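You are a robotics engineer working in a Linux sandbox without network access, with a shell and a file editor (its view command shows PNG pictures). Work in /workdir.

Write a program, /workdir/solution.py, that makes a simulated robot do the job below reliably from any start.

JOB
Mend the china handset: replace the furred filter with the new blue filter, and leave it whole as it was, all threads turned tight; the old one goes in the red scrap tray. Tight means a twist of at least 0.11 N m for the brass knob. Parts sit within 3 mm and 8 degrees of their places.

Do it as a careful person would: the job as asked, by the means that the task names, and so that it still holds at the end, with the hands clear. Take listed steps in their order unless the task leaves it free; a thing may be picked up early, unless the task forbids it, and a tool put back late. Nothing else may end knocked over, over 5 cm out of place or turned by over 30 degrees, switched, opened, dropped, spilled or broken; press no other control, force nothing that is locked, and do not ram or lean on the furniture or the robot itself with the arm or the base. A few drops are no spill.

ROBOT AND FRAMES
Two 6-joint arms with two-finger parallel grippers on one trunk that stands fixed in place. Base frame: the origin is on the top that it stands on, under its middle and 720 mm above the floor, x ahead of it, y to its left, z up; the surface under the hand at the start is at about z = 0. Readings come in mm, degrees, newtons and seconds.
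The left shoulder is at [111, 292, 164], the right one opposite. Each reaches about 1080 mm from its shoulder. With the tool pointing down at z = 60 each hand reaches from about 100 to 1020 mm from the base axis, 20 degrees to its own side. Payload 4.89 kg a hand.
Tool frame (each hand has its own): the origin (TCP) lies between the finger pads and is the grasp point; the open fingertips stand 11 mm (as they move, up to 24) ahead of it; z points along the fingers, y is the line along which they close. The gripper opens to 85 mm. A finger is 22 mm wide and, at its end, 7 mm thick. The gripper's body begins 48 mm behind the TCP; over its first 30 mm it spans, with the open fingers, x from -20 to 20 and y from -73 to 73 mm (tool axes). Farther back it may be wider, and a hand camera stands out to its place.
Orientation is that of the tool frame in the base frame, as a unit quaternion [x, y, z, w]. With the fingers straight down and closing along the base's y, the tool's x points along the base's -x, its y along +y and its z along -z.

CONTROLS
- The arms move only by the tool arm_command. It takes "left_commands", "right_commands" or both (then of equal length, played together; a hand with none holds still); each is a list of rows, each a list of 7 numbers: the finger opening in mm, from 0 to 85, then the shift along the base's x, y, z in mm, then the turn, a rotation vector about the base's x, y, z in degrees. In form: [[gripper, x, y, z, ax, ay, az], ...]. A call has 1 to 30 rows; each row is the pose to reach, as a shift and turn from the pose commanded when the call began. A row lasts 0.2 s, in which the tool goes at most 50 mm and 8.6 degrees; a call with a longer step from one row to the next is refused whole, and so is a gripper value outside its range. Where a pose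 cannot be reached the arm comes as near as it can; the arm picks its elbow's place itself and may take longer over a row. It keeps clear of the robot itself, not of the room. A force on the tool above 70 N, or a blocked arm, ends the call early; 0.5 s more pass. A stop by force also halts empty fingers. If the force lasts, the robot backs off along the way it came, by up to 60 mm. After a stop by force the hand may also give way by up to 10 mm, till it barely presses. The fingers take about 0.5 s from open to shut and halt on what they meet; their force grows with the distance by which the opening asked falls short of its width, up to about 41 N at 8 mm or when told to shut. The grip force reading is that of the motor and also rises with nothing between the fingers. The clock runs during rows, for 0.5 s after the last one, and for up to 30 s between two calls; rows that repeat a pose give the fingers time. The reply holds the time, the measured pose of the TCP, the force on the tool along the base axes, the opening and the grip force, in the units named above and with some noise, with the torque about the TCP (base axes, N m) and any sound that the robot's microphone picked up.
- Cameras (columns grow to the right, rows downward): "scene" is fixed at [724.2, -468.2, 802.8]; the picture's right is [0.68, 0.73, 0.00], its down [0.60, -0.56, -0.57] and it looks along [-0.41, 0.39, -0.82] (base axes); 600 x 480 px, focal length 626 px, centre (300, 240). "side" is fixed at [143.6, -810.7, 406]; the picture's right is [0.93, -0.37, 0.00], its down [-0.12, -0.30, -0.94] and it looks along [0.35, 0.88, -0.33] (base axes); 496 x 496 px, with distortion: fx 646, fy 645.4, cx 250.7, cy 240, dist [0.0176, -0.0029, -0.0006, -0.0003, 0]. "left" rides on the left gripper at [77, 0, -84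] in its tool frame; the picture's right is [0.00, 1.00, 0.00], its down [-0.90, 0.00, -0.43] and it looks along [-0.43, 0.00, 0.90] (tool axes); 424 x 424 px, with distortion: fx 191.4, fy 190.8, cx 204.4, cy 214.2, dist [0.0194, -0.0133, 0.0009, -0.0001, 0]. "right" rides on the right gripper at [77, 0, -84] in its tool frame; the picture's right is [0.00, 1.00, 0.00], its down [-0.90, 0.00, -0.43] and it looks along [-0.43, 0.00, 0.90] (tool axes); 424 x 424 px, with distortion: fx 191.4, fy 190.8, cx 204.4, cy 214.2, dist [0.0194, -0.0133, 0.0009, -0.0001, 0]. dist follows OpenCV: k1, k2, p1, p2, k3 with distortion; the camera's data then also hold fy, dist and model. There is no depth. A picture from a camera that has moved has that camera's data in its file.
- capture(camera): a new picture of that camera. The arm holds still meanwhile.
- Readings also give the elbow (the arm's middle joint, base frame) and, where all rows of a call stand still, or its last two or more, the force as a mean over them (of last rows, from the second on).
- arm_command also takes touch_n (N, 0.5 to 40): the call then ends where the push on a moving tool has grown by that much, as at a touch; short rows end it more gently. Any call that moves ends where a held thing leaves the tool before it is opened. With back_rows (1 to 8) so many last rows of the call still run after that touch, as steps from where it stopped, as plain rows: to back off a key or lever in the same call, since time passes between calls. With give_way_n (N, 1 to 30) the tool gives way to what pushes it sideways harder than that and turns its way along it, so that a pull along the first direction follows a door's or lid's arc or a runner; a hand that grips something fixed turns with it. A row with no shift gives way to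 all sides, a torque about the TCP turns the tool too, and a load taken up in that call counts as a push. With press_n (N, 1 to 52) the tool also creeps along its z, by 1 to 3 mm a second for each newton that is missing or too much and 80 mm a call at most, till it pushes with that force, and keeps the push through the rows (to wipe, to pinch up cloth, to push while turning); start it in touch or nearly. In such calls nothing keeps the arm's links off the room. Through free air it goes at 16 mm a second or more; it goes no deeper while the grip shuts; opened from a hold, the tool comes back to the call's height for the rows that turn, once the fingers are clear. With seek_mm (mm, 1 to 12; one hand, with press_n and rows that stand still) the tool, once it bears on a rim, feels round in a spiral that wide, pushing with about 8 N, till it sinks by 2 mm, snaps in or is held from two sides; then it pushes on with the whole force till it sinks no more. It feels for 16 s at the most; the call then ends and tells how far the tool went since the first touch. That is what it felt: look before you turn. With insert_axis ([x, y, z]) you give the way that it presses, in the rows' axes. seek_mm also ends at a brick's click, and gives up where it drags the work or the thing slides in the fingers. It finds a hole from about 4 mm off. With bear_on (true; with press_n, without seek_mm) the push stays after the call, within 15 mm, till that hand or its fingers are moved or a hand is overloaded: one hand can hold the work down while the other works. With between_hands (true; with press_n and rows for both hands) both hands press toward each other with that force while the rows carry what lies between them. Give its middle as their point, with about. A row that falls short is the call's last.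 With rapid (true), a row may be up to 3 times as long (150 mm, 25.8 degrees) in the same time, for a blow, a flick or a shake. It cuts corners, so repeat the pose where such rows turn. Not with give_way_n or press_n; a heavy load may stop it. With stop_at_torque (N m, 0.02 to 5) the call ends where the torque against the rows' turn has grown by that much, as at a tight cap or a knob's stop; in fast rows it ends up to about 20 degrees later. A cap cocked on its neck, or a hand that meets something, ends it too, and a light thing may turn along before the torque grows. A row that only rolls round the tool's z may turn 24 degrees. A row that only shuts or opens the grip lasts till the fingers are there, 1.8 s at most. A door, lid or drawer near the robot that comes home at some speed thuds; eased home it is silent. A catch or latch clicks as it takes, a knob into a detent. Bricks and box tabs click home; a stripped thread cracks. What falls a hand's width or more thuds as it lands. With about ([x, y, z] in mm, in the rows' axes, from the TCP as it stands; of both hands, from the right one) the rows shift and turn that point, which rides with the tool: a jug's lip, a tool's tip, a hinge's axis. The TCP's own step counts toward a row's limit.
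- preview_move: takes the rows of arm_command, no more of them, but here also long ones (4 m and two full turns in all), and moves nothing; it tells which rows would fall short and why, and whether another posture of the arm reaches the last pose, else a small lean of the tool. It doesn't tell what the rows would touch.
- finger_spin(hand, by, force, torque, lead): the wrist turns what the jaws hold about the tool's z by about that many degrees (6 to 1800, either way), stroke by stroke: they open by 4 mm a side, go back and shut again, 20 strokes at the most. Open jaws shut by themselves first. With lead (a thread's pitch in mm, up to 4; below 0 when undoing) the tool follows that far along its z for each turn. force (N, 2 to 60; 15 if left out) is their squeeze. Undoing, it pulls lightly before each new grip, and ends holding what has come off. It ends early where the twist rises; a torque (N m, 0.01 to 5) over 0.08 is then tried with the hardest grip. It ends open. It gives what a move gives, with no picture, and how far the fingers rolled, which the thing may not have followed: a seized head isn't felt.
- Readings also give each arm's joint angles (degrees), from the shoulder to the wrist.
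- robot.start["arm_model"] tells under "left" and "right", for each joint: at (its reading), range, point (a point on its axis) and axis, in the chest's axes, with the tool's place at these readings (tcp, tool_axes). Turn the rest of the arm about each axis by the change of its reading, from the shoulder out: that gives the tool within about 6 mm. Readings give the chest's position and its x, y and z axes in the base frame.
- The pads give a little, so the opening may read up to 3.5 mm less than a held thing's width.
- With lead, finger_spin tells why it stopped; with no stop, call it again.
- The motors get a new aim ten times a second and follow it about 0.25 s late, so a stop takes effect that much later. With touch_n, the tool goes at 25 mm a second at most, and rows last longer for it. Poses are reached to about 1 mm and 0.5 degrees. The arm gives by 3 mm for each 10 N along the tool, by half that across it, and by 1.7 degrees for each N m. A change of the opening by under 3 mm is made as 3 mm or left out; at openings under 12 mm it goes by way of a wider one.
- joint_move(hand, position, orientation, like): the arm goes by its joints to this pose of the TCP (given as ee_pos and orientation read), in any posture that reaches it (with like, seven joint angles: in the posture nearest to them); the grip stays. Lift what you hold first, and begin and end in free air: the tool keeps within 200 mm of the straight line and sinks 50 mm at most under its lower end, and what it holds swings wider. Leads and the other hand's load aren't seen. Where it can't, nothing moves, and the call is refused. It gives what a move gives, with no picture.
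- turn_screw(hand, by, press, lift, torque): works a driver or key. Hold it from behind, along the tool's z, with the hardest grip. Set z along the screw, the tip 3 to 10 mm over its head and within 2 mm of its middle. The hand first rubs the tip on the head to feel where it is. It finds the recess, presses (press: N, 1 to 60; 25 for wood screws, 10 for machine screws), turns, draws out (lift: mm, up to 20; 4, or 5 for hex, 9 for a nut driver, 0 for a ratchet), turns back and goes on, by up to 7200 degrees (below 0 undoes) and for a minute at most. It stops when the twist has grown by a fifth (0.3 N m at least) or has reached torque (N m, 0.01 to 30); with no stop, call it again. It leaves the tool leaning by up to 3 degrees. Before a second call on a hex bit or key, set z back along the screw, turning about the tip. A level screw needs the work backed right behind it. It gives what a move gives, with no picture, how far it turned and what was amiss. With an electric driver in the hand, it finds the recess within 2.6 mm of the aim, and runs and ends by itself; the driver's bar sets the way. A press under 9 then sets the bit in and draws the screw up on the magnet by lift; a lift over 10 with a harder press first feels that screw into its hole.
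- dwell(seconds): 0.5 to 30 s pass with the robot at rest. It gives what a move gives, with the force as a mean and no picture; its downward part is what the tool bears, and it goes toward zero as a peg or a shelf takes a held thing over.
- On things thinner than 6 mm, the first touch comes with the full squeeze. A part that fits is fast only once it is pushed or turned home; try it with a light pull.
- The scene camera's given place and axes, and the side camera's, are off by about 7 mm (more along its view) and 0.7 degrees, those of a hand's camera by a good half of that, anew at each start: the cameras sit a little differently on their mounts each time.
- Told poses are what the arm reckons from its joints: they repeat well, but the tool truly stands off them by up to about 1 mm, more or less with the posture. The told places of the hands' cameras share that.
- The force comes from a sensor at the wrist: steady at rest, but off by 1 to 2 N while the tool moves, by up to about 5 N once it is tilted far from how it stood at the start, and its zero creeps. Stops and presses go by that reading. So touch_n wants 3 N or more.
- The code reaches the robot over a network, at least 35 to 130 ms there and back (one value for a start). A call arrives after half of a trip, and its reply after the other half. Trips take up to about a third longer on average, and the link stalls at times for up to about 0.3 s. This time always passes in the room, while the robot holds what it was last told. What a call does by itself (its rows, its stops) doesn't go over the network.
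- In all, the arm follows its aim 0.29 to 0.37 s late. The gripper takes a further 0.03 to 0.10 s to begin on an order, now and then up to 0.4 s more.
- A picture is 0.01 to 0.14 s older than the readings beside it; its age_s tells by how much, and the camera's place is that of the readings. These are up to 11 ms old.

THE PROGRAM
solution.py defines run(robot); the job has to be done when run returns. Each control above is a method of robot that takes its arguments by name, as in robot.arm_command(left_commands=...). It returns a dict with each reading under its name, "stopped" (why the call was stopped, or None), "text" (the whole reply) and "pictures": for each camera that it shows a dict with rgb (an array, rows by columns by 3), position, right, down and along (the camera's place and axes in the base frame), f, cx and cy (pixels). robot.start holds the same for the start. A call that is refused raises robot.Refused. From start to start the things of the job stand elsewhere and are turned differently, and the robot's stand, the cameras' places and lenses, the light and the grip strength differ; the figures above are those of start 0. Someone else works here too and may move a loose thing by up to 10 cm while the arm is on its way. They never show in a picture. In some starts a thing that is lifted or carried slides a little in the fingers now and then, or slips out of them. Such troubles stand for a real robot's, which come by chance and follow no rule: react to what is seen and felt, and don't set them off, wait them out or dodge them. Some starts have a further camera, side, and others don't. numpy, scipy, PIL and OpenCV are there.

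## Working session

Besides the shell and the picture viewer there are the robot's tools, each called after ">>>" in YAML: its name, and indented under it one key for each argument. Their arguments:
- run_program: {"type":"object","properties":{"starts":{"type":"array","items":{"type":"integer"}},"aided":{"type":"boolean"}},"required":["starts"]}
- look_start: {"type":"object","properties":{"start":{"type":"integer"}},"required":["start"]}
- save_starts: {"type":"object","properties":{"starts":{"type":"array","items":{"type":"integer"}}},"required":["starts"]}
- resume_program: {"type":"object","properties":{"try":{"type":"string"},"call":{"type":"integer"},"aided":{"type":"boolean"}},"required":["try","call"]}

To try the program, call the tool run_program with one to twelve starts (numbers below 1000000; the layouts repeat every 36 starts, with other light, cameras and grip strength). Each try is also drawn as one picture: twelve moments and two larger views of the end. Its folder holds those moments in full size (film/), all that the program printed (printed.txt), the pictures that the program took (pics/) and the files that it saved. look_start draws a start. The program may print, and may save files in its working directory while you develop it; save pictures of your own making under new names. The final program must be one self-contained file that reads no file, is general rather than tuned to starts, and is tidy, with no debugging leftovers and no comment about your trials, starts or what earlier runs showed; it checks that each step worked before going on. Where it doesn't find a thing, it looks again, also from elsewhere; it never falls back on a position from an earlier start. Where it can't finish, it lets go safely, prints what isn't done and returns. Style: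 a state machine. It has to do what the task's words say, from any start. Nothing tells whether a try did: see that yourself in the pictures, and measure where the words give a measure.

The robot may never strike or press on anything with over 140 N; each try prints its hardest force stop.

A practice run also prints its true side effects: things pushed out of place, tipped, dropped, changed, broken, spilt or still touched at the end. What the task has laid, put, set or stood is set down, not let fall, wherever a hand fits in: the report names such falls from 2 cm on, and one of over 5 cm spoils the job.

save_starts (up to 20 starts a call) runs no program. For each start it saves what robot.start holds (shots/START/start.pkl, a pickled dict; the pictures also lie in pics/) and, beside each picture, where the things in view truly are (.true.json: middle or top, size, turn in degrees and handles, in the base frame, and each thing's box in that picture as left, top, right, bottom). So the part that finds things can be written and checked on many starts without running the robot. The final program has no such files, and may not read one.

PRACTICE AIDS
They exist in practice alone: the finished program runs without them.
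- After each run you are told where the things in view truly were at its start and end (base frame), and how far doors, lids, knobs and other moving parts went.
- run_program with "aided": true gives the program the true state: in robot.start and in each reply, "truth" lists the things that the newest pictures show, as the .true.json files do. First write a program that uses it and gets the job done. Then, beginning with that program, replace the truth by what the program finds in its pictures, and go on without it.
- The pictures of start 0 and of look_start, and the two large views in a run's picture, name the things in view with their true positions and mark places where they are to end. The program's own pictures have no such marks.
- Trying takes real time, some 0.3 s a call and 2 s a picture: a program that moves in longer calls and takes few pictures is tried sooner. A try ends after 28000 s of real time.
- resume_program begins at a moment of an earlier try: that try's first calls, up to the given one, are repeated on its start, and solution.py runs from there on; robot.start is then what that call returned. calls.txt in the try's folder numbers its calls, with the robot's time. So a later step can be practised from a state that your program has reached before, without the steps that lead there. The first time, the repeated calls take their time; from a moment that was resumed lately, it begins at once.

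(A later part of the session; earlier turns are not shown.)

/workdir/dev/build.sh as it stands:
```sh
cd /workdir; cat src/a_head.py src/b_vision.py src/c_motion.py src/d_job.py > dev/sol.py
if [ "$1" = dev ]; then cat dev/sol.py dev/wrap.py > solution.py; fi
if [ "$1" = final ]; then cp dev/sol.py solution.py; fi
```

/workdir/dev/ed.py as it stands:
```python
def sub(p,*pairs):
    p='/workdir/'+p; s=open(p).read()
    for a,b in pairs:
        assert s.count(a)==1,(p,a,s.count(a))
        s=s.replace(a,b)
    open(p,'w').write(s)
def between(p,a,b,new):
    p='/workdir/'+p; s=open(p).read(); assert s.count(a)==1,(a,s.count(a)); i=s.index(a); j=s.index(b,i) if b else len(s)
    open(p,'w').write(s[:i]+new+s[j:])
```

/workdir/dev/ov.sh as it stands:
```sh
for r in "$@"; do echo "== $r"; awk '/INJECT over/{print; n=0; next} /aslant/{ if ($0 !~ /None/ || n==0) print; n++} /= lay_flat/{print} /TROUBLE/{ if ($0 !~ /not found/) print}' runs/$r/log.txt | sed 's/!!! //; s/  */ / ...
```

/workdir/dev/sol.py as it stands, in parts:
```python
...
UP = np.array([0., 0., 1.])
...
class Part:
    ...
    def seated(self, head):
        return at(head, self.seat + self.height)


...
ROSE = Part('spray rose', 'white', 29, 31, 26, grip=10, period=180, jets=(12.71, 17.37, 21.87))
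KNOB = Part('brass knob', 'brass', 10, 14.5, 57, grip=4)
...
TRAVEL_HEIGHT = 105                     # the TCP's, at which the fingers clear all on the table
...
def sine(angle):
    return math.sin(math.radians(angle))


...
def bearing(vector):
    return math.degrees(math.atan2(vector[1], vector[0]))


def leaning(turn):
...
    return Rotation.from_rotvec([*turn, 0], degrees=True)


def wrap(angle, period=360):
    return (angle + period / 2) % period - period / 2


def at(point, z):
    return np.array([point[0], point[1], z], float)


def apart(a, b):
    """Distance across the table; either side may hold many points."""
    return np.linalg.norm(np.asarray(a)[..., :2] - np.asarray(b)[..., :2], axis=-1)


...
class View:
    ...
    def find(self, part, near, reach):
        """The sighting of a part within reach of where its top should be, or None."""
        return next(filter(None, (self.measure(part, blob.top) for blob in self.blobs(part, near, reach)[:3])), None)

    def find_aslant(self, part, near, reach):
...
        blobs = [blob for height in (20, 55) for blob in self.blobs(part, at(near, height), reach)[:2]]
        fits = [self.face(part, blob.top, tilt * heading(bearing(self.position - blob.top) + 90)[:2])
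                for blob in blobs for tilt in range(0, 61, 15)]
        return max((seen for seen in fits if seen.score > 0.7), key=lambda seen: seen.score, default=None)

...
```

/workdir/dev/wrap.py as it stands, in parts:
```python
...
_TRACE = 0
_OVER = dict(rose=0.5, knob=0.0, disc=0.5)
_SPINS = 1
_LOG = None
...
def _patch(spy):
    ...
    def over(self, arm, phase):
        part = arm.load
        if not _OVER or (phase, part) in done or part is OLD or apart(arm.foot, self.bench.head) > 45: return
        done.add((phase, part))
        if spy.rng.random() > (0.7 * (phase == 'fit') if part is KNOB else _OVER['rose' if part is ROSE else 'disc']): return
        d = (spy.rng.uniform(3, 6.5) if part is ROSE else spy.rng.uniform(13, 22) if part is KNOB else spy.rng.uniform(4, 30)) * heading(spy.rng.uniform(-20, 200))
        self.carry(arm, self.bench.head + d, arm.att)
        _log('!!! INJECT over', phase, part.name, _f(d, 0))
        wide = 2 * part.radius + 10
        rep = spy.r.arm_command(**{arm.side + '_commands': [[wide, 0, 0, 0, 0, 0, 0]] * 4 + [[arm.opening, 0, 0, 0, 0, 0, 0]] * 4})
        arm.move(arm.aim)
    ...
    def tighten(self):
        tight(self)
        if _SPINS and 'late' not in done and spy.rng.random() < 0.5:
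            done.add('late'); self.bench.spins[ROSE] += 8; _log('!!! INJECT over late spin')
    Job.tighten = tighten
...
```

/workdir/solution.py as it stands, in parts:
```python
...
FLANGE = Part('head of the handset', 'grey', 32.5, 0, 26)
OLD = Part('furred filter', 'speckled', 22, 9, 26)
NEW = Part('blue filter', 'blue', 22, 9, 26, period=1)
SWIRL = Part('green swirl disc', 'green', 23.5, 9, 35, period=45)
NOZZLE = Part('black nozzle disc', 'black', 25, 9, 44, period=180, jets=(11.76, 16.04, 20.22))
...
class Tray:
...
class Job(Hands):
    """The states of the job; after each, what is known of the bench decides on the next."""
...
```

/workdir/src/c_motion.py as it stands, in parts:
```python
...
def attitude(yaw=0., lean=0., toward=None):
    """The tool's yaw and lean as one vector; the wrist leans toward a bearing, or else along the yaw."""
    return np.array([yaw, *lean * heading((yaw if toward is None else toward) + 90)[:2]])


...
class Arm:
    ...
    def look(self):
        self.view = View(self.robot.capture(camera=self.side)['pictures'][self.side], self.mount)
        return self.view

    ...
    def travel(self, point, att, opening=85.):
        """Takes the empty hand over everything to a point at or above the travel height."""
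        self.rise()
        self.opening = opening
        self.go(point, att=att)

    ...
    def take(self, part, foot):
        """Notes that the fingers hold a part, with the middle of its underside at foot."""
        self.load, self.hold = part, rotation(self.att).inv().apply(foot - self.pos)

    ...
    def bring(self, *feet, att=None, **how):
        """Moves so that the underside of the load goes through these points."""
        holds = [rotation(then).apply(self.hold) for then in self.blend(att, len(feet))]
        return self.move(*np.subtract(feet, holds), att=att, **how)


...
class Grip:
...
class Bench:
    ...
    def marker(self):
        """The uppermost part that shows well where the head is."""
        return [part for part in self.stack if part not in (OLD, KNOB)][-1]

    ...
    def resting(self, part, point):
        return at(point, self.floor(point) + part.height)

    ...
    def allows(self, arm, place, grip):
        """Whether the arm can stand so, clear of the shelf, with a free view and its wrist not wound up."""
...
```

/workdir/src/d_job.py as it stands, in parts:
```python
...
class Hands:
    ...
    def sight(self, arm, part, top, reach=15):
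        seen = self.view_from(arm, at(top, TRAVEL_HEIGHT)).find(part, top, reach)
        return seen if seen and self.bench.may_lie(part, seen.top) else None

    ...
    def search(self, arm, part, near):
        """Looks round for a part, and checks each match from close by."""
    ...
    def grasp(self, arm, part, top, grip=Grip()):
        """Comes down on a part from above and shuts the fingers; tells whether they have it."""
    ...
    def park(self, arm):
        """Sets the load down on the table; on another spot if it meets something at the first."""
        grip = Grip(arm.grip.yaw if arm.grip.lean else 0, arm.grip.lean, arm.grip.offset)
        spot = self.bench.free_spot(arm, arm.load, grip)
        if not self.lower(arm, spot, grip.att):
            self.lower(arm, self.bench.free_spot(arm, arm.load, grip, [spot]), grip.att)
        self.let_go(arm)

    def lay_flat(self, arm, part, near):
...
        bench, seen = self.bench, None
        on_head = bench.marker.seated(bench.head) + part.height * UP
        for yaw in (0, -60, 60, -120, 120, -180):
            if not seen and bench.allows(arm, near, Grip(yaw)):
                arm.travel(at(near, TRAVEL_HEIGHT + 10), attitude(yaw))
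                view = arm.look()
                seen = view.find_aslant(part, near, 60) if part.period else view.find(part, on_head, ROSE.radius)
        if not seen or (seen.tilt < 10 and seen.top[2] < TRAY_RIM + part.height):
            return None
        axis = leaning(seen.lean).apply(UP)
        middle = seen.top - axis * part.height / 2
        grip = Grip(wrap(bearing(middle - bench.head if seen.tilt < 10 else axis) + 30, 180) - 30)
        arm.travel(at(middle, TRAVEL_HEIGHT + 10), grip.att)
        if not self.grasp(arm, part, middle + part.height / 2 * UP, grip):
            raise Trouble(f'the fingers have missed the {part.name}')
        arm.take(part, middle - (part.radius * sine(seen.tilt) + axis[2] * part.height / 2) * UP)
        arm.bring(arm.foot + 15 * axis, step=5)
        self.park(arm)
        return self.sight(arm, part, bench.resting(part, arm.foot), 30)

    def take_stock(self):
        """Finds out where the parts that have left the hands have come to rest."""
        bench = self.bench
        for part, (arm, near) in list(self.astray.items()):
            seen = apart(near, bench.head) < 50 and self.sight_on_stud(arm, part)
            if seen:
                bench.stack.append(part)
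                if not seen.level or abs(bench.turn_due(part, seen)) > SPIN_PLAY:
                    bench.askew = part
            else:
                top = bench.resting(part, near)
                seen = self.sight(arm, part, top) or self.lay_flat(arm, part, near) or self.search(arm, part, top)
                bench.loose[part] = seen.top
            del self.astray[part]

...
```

```bash
cd /workdir/dev; cat > e3.py <<'E'
from ed import *
sub('src/d_job.py',("else axis) + 30, 180) - 30)","else axis) + 30, 180) - 30, gap=3)"))
sub('dev/wrap.py',("_OVER = dict(rose=0.5, knob=0.0, disc=0.5)","_OVER = dict(rose=0.0, knob=0.0, disc=0.0)"),
("(0.7 * (phase == 'fit') if part is KNOB","(0.75 * (phase == 'fit') if part is KNOB"),("spy.rng.uniform(13, 22) if part is KNOB","spy.rng.uniform(13, 26) if part is KNOB"),
("spy.rng.random() < 0.5:\n            done.add('late')","spy.rng.random() < 0.7:\n            done.add('late')"))
E
python3 e3.py; cd ..; sh dev/build.sh dev; python3 -c "import solution"
```

```text
(no output)
```

>>> run_program:
  starts: [372,373,374,375,376]
  aided: true

```text
start 372: the program ran to its end; ended at 790 s after 270 calls; force stops 0; side effects: none; picture: runs/029_start372/film.png
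truly, at the start (base frame, mm): china handset body middle [298.0, -30.0, 33.0], turned -90.0 degrees; blue filter middle [285.0, 256.0, 9.0], turned 119.0 degrees; spray rose middle [298.0, 42.0, 42.0], turned -90.0 degrees; brass knob middle [298.0, 42.0, 64.0], turned -90.0 degrees; scrap top [357.0, -304.0, 4.0], turned -79.0 degrees; cleaning sponge middle [650.0, 130.0, 277.0]; tile sponge middle [650.0, 10.0, 277.0]; bathroom cleaner spray middle [661.0, 250.0, 374.0], turned -180.0 degrees; bathroom cleaner trigger middle [693.0, 250.0, 437.0], turned to -0.0 degrees (shut 0.0, open 22.0); handset leaflet middle [576.0, -357.0, 133.0], turned -91.0 degrees; glass cleaner spray middle [661.0, 380.0, 374.0], turned -180.0 degrees; red scrap tray middle [357.0, -304.0, 8.0], turned -79.0 degrees; white spares tray middle [313.0, 272.0, 8.0], turned -72.0 degrees
truly, at the end (base frame, mm): china handset body middle [299.0, -29.0, 33.0], turned -90.0 degrees; blue filter middle [299.0, 43.0, 31.0], turned 113.0 degrees; spray rose middle [298.0, 42.0, 42.0], turned -90.0 degrees; brass knob middle [298.0, 42.0, 64.0], turned -108.0 degrees; furred filter middle [357.0, -304.0, 9.0], turned -90.0 degrees; scrap top [357.0, -304.0, 4.0], turned -79.0 degrees; red scrap tray middle [357.0, -304.0, 8.0], turned -79.0 degrees; glass cleaner spray middle [661.0, 380.0, 374.0], turned -180.0 degrees; handset leaflet middle [576.0, -357.0, 133.0], turned -91.0 degrees; white spares tray middle [313.0, 272.0, 8.0], turned -72.0 degrees; bathroom cleaner spray middle [661.0, 250.0, 374.0], turned -180.0 degrees; bathroom cleaner trigger middle [693.0, 250.0, 437.0], turned to -0.0 degrees (shut 0.0, open 22.0); cleaning sponge middle [650.0, 130.0, 277.0]
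truly, parts that move: bathroom cleaner trigger turns from 0 (shut) to 22 (open) degrees: -0 at the start, -0 to -0 on the way, -0 at the end
The handset is mended, and the furred filter lies in the scrap tray.
calls 270 time 790.3

start 373: the program ran to its end; ended at 1312 s after 383 calls; force stops 0; side effects: none; picture: runs/029_start373/film.png
truly, at the start (base frame, mm): china handset body middle [198.0, -130.0, 33.0], turned -90.0 degrees; blue filter middle [145.0, 162.0, 5.0], turned -125.0 degrees; spray rose middle [198.0, -58.0, 42.0], turned -90.0 degrees; brass knob middle [198.0, -58.0, 64.0], turned -90.0 degrees; scrap top [200.0, -366.0, 4.0], turned -95.0 degrees; tile sponge middle [550.0, -90.0, 277.0]; cleaning sponge middle [550.0, 30.0, 277.0]; handset leaflet middle [493.0, -385.0, 133.0], turned -83.0 degrees; bathroom cleaner spray middle [561.0, 150.0, 374.0], turned -180.0 degrees; glass cleaner spray middle [561.0, 280.0, 374.0], turned -180.0 degrees; red scrap tray middle [200.0, -366.0, 8.0], turned -95.0 degrees
truly, at the end (base frame, mm): china handset body middle [198.0, -129.0, 33.0], turned -89.0 degrees; spray rose middle [197.0, -57.0, 42.0], turned -79.0 degrees; brass knob middle [197.0, -57.0, 64.0], turned -132.0 degrees; furred filter middle [218.0, -358.0, 9.0], turned -68.0 degrees; scrap top [200.0, -366.0, 4.0], turned -95.0 degrees; handset leaflet middle [493.0, -385.0, 133.0], turned -83.0 degrees; tile sponge middle [550.0, -90.0, 277.0]; red scrap tray middle [200.0, -366.0, 8.0], turned -95.0 degrees; bathroom cleaner spray middle [561.0, 150.0, 374.0], turned -180.0 degrees; white spares tray middle [254.0, 153.0, 8.0], turned -83.0 degrees; cleaning sponge middle [550.0, 30.0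, 277.0]
The handset is mended, and the furred filter lies in the scrap tray.
calls 383 time 1311.7

start 374: the program ran to its end; ended at 1382 s after 434 calls; force stops 0; side effects: none; picture: runs/029_start374/film.png
truly, at the start (base frame, mm): china handset body middle [298.0, -30.0, 33.0], turned -90.0 degrees; blue filter middle [290.0, 256.0, 9.0], turned 157.0 degrees; spray rose middle [298.0, 42.0, 42.0], turned -90.0 degrees; brass knob middle [298.0, 42.0, 64.0], turned -90.0 degrees; scrap top [334.0, -339.0, 4.0], turned -124.0 degrees; bathroom cleaner spray middle [661.0, 250.0, 374.0], turned -180.0 degrees; cleaning sponge middle [650.0, 130.0, 277.0]; bathroom cleaner trigger middle [693.0, 250.0, 437.0], turned to -0.0 degrees (shut 0.0, open 22.0); glass cleaner spray middle [661.0, 380.0, 374.0], turned -180.0 degrees; tile sponge middle [650.0, 10.0, 277.0]; handset leaflet middle [580.0, -334.0, 133.0], turned -96.0 degrees; white spares tray middle [321.0, 212.0, 8.0], turned -91.0 degrees
truly, at the end (base frame, mm): china handset body middle [300.0, -31.0, 33.0], turned -89.0 degrees; blue filter middle [299.0, 41.0, 31.0], turned -157.0 degrees; spray rose middle [299.0, 41.0, 42.0], turned -82.0 degrees; brass knob middle [299.0, 41.0, 64.0], turned -123.0 degrees; furred filter middle [334.0, -338.0, 9.0], turned -90.0 degrees; scrap top [334.0, -339.0, 4.0], turned -124.0 degrees; red scrap tray middle [334.0, -339.0, 8.0], turned -124.0 degrees; glass cleaner spray middle [661.0, 380.0, 374.0], turned -180.0 degrees; handset leaflet middle [580.0, -334.0, 133.0], turned -96.0 degrees; bathroom cleaner spray middle [661.0, 250.0, 374.0], turned -180.0 degrees; white spares tray middle [321.0, 212.0,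 8.0], turned -91.0 degrees; bathroom cleaner trigger middle [693.0, 250.0, 437.0], turned to -0.0 degrees (shut 0.0, open 22.0); cleaning sponge middle [650.0, 130.0, 277.0]
truly, parts that move: bathroom cleaner trigger turns from 0 (shut) to 22 (open) degrees: -0 at the start, -0 to -0 on the way, -0 at the end
strip: the spray rose has slipped out of the fingers
The handset is mended, and the furred filter lies in the scrap tray.
calls 434 time 1381.7

start 375: the program ran to its end; ended at 1258 s after 383 calls; force stops 0; side effects: none; picture: runs/029_start375/film.png
truly, at the start (base frame, mm): china handset body middle [298.0, -30.0, 33.0], turned -90.0 degrees; blue filter middle [338.0, 228.0, 9.0], turned 28.0 degrees; spray rose middle [298.0, 42.0, 42.0], turned -90.0 degrees; brass knob middle [298.0, 42.0, 64.0], turned -90.0 degrees; scrap top [355.0, -356.0, 4.0], turned -97.0 degrees; cleaning sponge middle [650.0, 130.0, 277.0]; bathroom cleaner spray middle [661.0, 250.0, 374.0], turned -180.0 degrees; tile sponge middle [650.0, 10.0, 277.0]; bathroom cleaner trigger middle [693.0, 250.0, 437.0], turned to -0.0 degrees (shut 0.0, open 22.0); handset leaflet middle [595.0, -320.0, 133.0], turned -95.0 degrees; glass cleaner spray middle [661.0, 380.0, 374.0], turned -180.0 degrees; red scrap tray middle [355.0, -356.0, 8.0], turned -97.0 degrees; glass cleaner trigger middle [693.0, 380.0, 437.0], turned to -0.0 degrees (shut 0.0, open 22.0); white spares tray middle [341.0, 237.0, 8.0], turned -106.0 degrees
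truly, at the end (base frame, mm): china handset body middle [295.0, -29.0, 33.0], turned -89.0 degrees; blue filter middle [294.0, 42.0, 31.0], turned 28.0 degrees; spray rose middle [294.0, 43.0, 42.0], turned -82.0 degrees; brass knob middle [294.0, 42.0, 64.0], turned -174.0 degrees; furred filter middle [356.0, -356.0, 9.0], turned -89.0 degrees; scrap top [355.0, -356.0, 4.0], turned -97.0 degrees; red scrap tray middle [355.0, -356.0, 8.0], turned -97.0 degrees; glass cleaner spray middle [661.0, 380.0, 374.0], turned -180.0 degrees; handset leaflet middle [595.0, -320.0, 133.0], turned -95.0 degrees; white spares tray middle [341.0, 237.0, 8.0], turned -106.0 degrees; bathroom cleaner spray middle [661.0, 250.0, 374.0], turned -180.0 degrees; glass cleaner trigger middle [693.0, 380.0, 437.0], turned to -0.0 degrees (shut 0.0, open 22.0); bathroom cleaner trigger middle [693.0, 250.0, 437.0], turned to -0.0 degrees (shut 0.0, open 22.0); cleaning sponge middle [650.0, 130.0, 277.0]
truly, parts that move: bathroom cleaner trigger turns from 0 (shut) to 22 (open) degrees: -0 at the start, -0 to -0 on the way, -0 at the end; glass cleaner trigger turns from 0 (shut) to 22 (open) degrees: -0 at the start, -0 to -0 on the way, -0 at the end
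fit: the brass knob has slipped out of the fingers
The handset is mended, and the furred filter lies in the scrap tray.
calls 382 time 1257.6

start 376: the program ran to its end; ended at 1331 s after 394 calls; force stops 0; side effects: none; picture: runs/029_start376/film.png
truly, at the start (base frame, mm): china handset body middle [198.0, -130.0, 33.0], turned -90.0 degrees; blue filter middle [201.0, 188.0, 9.0], turned -140.0 degrees; spray rose middle [198.0, -58.0, 42.0], turned -90.0 degrees; brass knob middle [198.0, -58.0, 64.0], turned -90.0 degrees; scrap top [239.0, -424.0, 4.0], turned -121.0 degrees; cleaning sponge middle [550.0, 30.0, 277.0]; tile sponge middle [550.0, -90.0, 277.0]; bathroom cleaner spray middle [561.0, 150.0, 374.0], turned -180.0 degrees; handset leaflet middle [495.0, -423.0, 133.0], turned -89.0 degrees; glass cleaner spray middle [561.0, 280.0, 374.0], turned -180.0 degrees; red scrap tray middle [239.0, -424.0, 8.0], turned -121.0 degrees; white spares tray middle [237.0, 166.0, 8.0], turned -56.0 degrees
truly, at the end (base frame, mm): china handset body middle [203.0, -129.0, 33.0], turned -89.0 degrees; spray rose middle [201.0, -57.0, 42.0], turned -81.0 degrees; brass knob middle [202.0, -57.0, 64.0], turned -126.0 degrees; furred filter middle [259.0, -425.0, 9.0], turned -91.0 degrees; scrap top [239.0, -424.0, 4.0], turned -121.0 degrees; handset leaflet middle [495.0, -423.0, 133.0], turned -89.0 degrees; red scrap tray middle [239.0, -424.0, 8.0], turned -121.0 degrees; tile sponge middle [550.0, -90.0, 277.0]; white spares tray middle [237.0, 166.0, 8.0], turned -56.0 degrees
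fit: the brass knob has slipped out of the fingers
The handset is mended, and the furred filter lies in the scrap tray.
calls 393 time 1330.6
```

```bash
cd /workdir; cp dev/final_a.py solution.py; N=12 sh dev/ov.sh $(ls runs | grep ^029_) | grep -v "TROUBLE.*slipped"
```

```text
== 029_start372
INJECT over spin green swirl disc
== 029_start373
INJECT over spin black nozzle disc
INJECT over late spin
== 029_start374
INJECT over spin black nozzle disc
INJECT over late spin
INJECT over spin rose
== 029_start375
INJECT over fit brass knob [23 -7 0]
 = lay_flat True
INJECT over late spin
== 029_start376
INJECT over fit brass knob [-20 1 0]
 = lay_flat True
INJECT over late spin
```

```bash
cd /workdir; sed -i "s/^_OVER = .*/_OVER = None/; s/^_SPINS = 1/_SPINS = 0/" dev/wrap.py; sh dev/build.sh final; diff dev/final_a.py solution.py | grep '^>' | cut -c3-; awk 'length>120' solution.py | wc -l; grep -c "open(\|pickle\|truth\|DEV" solution.py; python3 -c "import solution"; cp solution.py dev/final_b.py; md5sum solution.py
```

```text
SPIN_PLAY = 5                           # how far a part may sit turned, with a margin under the 8 allowed
def leaning(turn):
    """The rotation about a level line, from its x and y parts."""
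    return Rotation.from_rotvec([*turn, 0], degrees=True)


    lean: tuple = (0, 0)  # turn of that face about x and y
    spin: float = 0.      # turn of its markings about the upright
    @property
    def tilt(self):
        return math.hypot(*self.lean)

    def face(self, part, guess, lean=(0, 0)):
        """Fits the place, height, spin and lean of a face's markings near a guess."""
        step, search, plane = 0.7, 6 + part.height / 4, leaning(lean).as_matrix().T
            points = self.slide(guess, guess[2] + rise) + wide @ plane
                trials.append((score, spin, *(points[row, column] - flat[0, 0] @ plane)))
        clear = marked & (self.sample(brass, start + flat @ plane) < 0.3)
            seen = self.sample(image, start + pose[:3] + flat @ leaning(lean + pose[4:]).as_matrix().T)
        return Sighting(start + fit.x[:3], score, lean + fit.x[4:], spin + fit.x[3])
    def find_aslant(self, part, near, reach):
        """The sighting of a marked part at any height, level or tilted toward the camera, or None."""
        blobs = [blob for height in (20, 55) for blob in self.blobs(part, at(near, height), reach)[:2]]
        fits = [self.face(part, blob.top, tilt * heading(bearing(self.position - blob.top) + 90)[:2])
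                for blob in blobs for tilt in range(0, 61, 15)]
        return max((seen for seen in fits if seen.score > 0.7), key=lambda seen: seen.score, default=None)

CROSSOVER = 165           # how far a hand may go to the other side, where the other hand rests
    return leaning(att[1:]) * Rotation.from_euler('z', att[0], degrees=True) * DOWN
    def turn_due(self, part, seen):
        """The turn that would set a part against the handle as it was at first."""
        return wrap(self.spins[part] + self.bearing - seen.spin, part.period) if part in self.spins else 0

        if abs(self.bench.turn_due(marker, seen)) > SPIN_PLAY:
            self.bench.askew = marker
    def lay_flat(self, arm, part, near):
        """Looks from all sides for a part that has landed on or against something, and sets it on the table."""
        bench, seen = self.bench, None
        on_head = bench.marker.seated(bench.head) + part.height * UP
        for yaw in (0, -60, 60, -120, 120, -180):
            if not seen and bench.allows(arm, near, Grip(yaw)):
                arm.travel(at(near, TRAVEL_HEIGHT + 10), attitude(yaw))
                view = arm.look()
                seen = view.find_aslant(part, near, 60) if part.period else view.find(part, on_head, ROSE.radius)
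        if not seen or (seen.tilt < 10 and seen.top[2] < TRAY_RIM + part.height):
            return None
        axis = leaning(seen.lean).apply(UP)
        middle = seen.top - axis * part.height / 2
        grip = Grip(wrap(bearing(middle - bench.head if seen.tilt < 10 else axis) + 30, 180) - 30, gap=3)
        arm.travel(at(middle, TRAVEL_HEIGHT + 10), grip.att)
        if not self.grasp(arm, part, middle + part.height / 2 * UP, grip):
            raise Trouble(f'the fingers have missed the {part.name}')
        arm.take(part, middle - (part.radius * sine(seen.tilt) + axis[2] * part.height / 2) * UP)
        arm.bring(arm.foot + 15 * axis, step=5)
        self.park(arm)
        return self.sight(arm, part, bench.resting(part, arm.foot), 30)

                if not seen.level or abs(bench.turn_due(part, seen)) > SPIN_PLAY:
                    bench.askew = part
                seen = self.sight(arm, part, top) or self.lay_flat(arm, part, near) or self.search(arm, part, top)
                bench.loose[part] = seen.top
        return bench.head, attitude(bench.turn_due(part, held))
        backward = attitude(wrap(along + 180), 15, along)
            att = attitude_of(about_handle * rotation(backward), backward[0])
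        if stack != MENDED[:len(stack)] or bench.askew in stack:
        self.inspected = self.bench.stack == MENDED and self.bench.scrapped and not self.bench.askew
0
0
b628369e9f2570de6fba7faab4cca35f  solution.py
```

```bash
cd /workdir/dev; cat > e4.py <<'E'
from ed import *
between('src/d_job.py','    def lay_flat(','    def take_stock(','''    def spot_on_head(self, arm, part):
        """Looks from all sides for a part that has landed on the head or leans against it."""
        bench = self.bench
        top = bench.marker.seated(bench.head) + part.height * UP
        for yaw in (0, -60, 60, -120, 120, -180):
            if bench.allows(arm, top, Grip(yaw)):
                arm.travel(at(top, TRAVEL_HEIGHT + 10), attitude(yaw))
                view = arm.look()
                seen = view.find_aslant(part, top, 60) if part.period else view.find(part, top, ROSE.radius)
                if seen:
                    return seen if seen.tilt > 10 or seen.top[2] > part.height + 10 else None
        return None

    def lay_flat(self, arm, part):
        """Takes a fallen part from the head and sets it on the table; gives its sighting there, or None."""
        seen = self.spot_on_head(arm, part)
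        if not seen:
            return None
        axis = leaning(seen.lean).apply(UP)
        middle = seen.top - axis * part.height / 2
        outward = bearing(axis if seen.tilt > 10 else middle - self.bench.head)
        grip = Grip(wrap(outward + 30, 180) - 30, gap=3)
        arm.travel(at(middle, TRAVEL_HEIGHT + 10), grip.att)
        if not self.grasp(arm, part, middle + part.height / 2 * UP, grip):
            return None
        arm.take(part, middle - (part.radius * sine(seen.tilt) + axis[2] * part.height / 2) * UP)
        arm.bring(arm.foot + 15 * axis, step=5)
        self.park(arm)
        return self.sight(arm, part, self.bench.resting(part, arm.foot), 30)

''')
sub('src/d_job.py',("""                seen = self.sight(arm, part, top) or self.lay_flat(arm, part, near) or self.search(arm, part, top)
                bench.loose[part] = seen.top
""","""                seen = self.sight(arm, part, top) or (apart(near, bench.head) < 150 and self.lay_flat(arm, part))
                bench.loose[part] = (seen or self.search(arm, part, top)).top
"""))
E
python3 e4.py; cd ..; L=runs/026_start355/log.txt; grep "= mount\|= find_tray" $L | head -4; grep "measure brass" $L | tail -1 | cut -c1-90; awk '$2>=482 && $2<=486' runs/026_start355/calls.txt; sed -n 1,3p runs/026_start355/calls.txt
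```

```text
   = mount [-2.23 -0.20 7.41 -0.11 0.19 0.39] [298.7 42.2 0.0]
   = find_tray [313.9 -285.9 4.0] 81.2
   = mount [-0.18 -0.90 -0.05 0.53 -0.08 -0.14] [297.2 42.2 0.0]
   = find_tray [297.3 224.9 4.0] 117.6
     measure brass knob [214.0 72.7 14.5] -> [216.8 73.1 14.5] s0.85 tilt 0.0 spin 0.0 tru
191 483.4 s arm_command
192 483.5 s capture
193 485.1 s arm_command
194 485.2 s capture
1 1.1 s arm_command
2 3.0 s arm_command
3 5.2 s arm_command
```

```bash
cd /workdir; sh dev/build.sh dev; cat >> solution.py <<'E'


_init = Job.__init__
def _resumed(self, robot):
    _init(self, robot)
    b = self.bench
    self.right.mount = np.array([-2.23, -0.20, 7.41, -0.11, 0.19, 0.39]); self.left.mount = np.array([-0.18, -0.90, -0.05, 0.53, -0.08, -0.14])
    b.head, b.bearing, b.far = np.array([296.4, 43.7, 0]), -89.3, 457
    b.trays = dict(red=Tray(np.array([313.9, -285.9, 4]), 81.2), white=Tray(np.array([297.3, 224.9, 4]), 117.6))
    b.stack = [FLANGE, NEW, SWIRL, NOZZLE]
    b.spins = {ROSE: 179.6, NOZZLE: 179.8, SWIRL: 90.}
    b.loose = {KNOB: np.array([216.8, 73.1, 14.5]), OLD: np.array([313., -287, 13])}
    self.surveyed = True
    self.astray[ROSE] = self.left, np.array([296.1, 43.5, 73.6])
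    ns, first = self.next_state, [self.recover]
    self.next_state = lambda: first.pop() if first else ns()
Job.__init__ = _resumed
E
python3 -c "import solution"
```

```text
(no output)
```

>>> resume_program:
  try: "026_start355"
  call: 192
  aided: true

```text
start 355: the program ran to its end; ended at 960 s after 132 calls; force stops 0; side effects: none; picture: runs/030_start355/film.png
truly, at the start (base frame, mm): china handset body middle [298.0, -30.0, 33.0], turned -90.0 degrees; blue filter middle [301.0, 237.0, 9.0], turned -28.0 degrees; spray rose middle [298.0, 42.0, 42.0], turned -90.0 degrees; brass knob middle [298.0, 42.0, 64.0], turned -90.0 degrees; scrap top [313.0, -287.0, 4.0], turned -99.0 degrees; bathroom cleaner spray middle [661.0, 250.0, 374.0], turned -180.0 degrees; cleaning sponge middle [650.0, 130.0, 277.0]; bathroom cleaner trigger middle [693.0, 250.0, 437.0], turned to -0.0 degrees (shut 0.0, open 22.0); glass cleaner spray middle [661.0, 380.0, 374.0], turned -180.0 degrees; tile sponge middle [650.0, 10.0, 277.0]; glass cleaner trigger middle [693.0, 380.0, 437.0], turned to -0.0 degrees (shut 0.0, open 22.0); handset leaflet middle [604.0, -360.0, 133.0], turned -88.0 degrees; white spares tray middle [298.0, 225.0, 8.0], turned -62.0 degrees; red scrap tray middle [313.0, -287.0, 8.0], turned -99.0 degrees
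truly, at the end (base frame, mm): china handset body middle [298.0, -28.0, 33.0], turned -89.0 degrees; blue filter middle [297.0, 44.0, 31.0], turned -27.0 degrees; spray rose middle [297.0, 43.0, 42.0], turned -90.0 degrees; brass knob middle [297.0, 43.0, 64.0], turned -107.0 degrees; furred filter middle [313.0, -287.0, 9.0], turned -90.0 degrees; scrap top [313.0, -287.0, 4.0], turned -99.0 degrees; red scrap tray middle [313.0, -287.0, 8.0], turned -99.0 degrees; glass cleaner spray middle [661.0, 380.0, 374.0], turned -180.0 degrees; handset leaflet middle [604.0, -360.0, 133.0], turned -88.0 degrees; bathroom cleaner spray middle [661.0, 250.0, 374.0], turned -180.0 degrees; white spares tray middle [298.0, 225.0, 8.0], turned -62.0 degrees; glass cleaner trigger middle [693.0, 380.0, 437.0], turned to -0.0 degrees (shut 0.0, open 22.0); bathroom cleaner trigger middle [693.0, 250.0, 437.0], turned to -0.0 degrees (shut 0.0, open 22.0); cleaning sponge middle [650.0, 130.0, 277.0]
truly, parts that move: bathroom cleaner trigger turns from 0 (shut) to 22 (open) degrees: -0 at the start, -0 to -0 on the way, -0 at the end; glass cleaner trigger turns from 0 (shut) to 22 (open) degrees: -0 at the start, -0 to -0 on the way, -0 at the end
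The handset is mended, and the furred filter lies in the scrap tray.
calls 132 time 960.1
```

```bash
cd /workdir; sh dev/build.sh final; r=$(ls -t runs | head -1); echo $r; grep "aslant\|^\* [a-z_]*$\|TROUBLE\|lay_flat\|resists" runs/$r/log.txt | cut -c1-150 | head -24
```

```text
030_start355
* recover
* lay_flat left spray rose
     aslant spray rose [296.4 43.7 84.0] -> None true [309.0 42.0 56.0] tilt 40
     aslant spray rose [296.4 43.7 84.0] -> None true [309.0 42.0 56.0] tilt 40
     aslant spray rose [296.4 43.7 84.0] -> None true [309.0 42.0 56.0] tilt 40
     aslant spray rose [296.4 43.7 84.0] -> None true [309.0 42.0 56.0] tilt 40
     aslant spray rose [296.4 43.7 84.0] -> None true [309.0 42.0 56.0] tilt 40
     aslant spray rose [296.4 43.7 84.0] -> [308.3 42.1 56.2] s0.94 tilt 40 to -9 true [309.0 42.0 56.0] tilt 40
   = lay_flat True
* strip
* fit
* aim_at_stud
* fit
* aim_at_stud
* fit
* steady_handle
* aim_at_stud
* tighten
* knob_resists
   = knob_resists True
* inspect
```

```bash
cd /workdir; sh dev/build.sh final; cmp solution.py dev/sol.py && echo plain; awk 'length>120' solution.py | wc -l; grep -c "open(\|pickle\|truth\|DEV\|_resumed" solution.py; python3 -c "import solution"; cp solution.py dev/final_b.py; md5sum solution.py; wc -l solution.py
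```

```text
plain
0
0
f8f6977f229aab3a7a9253e95b036266  solution.py
1152 solution.py
```

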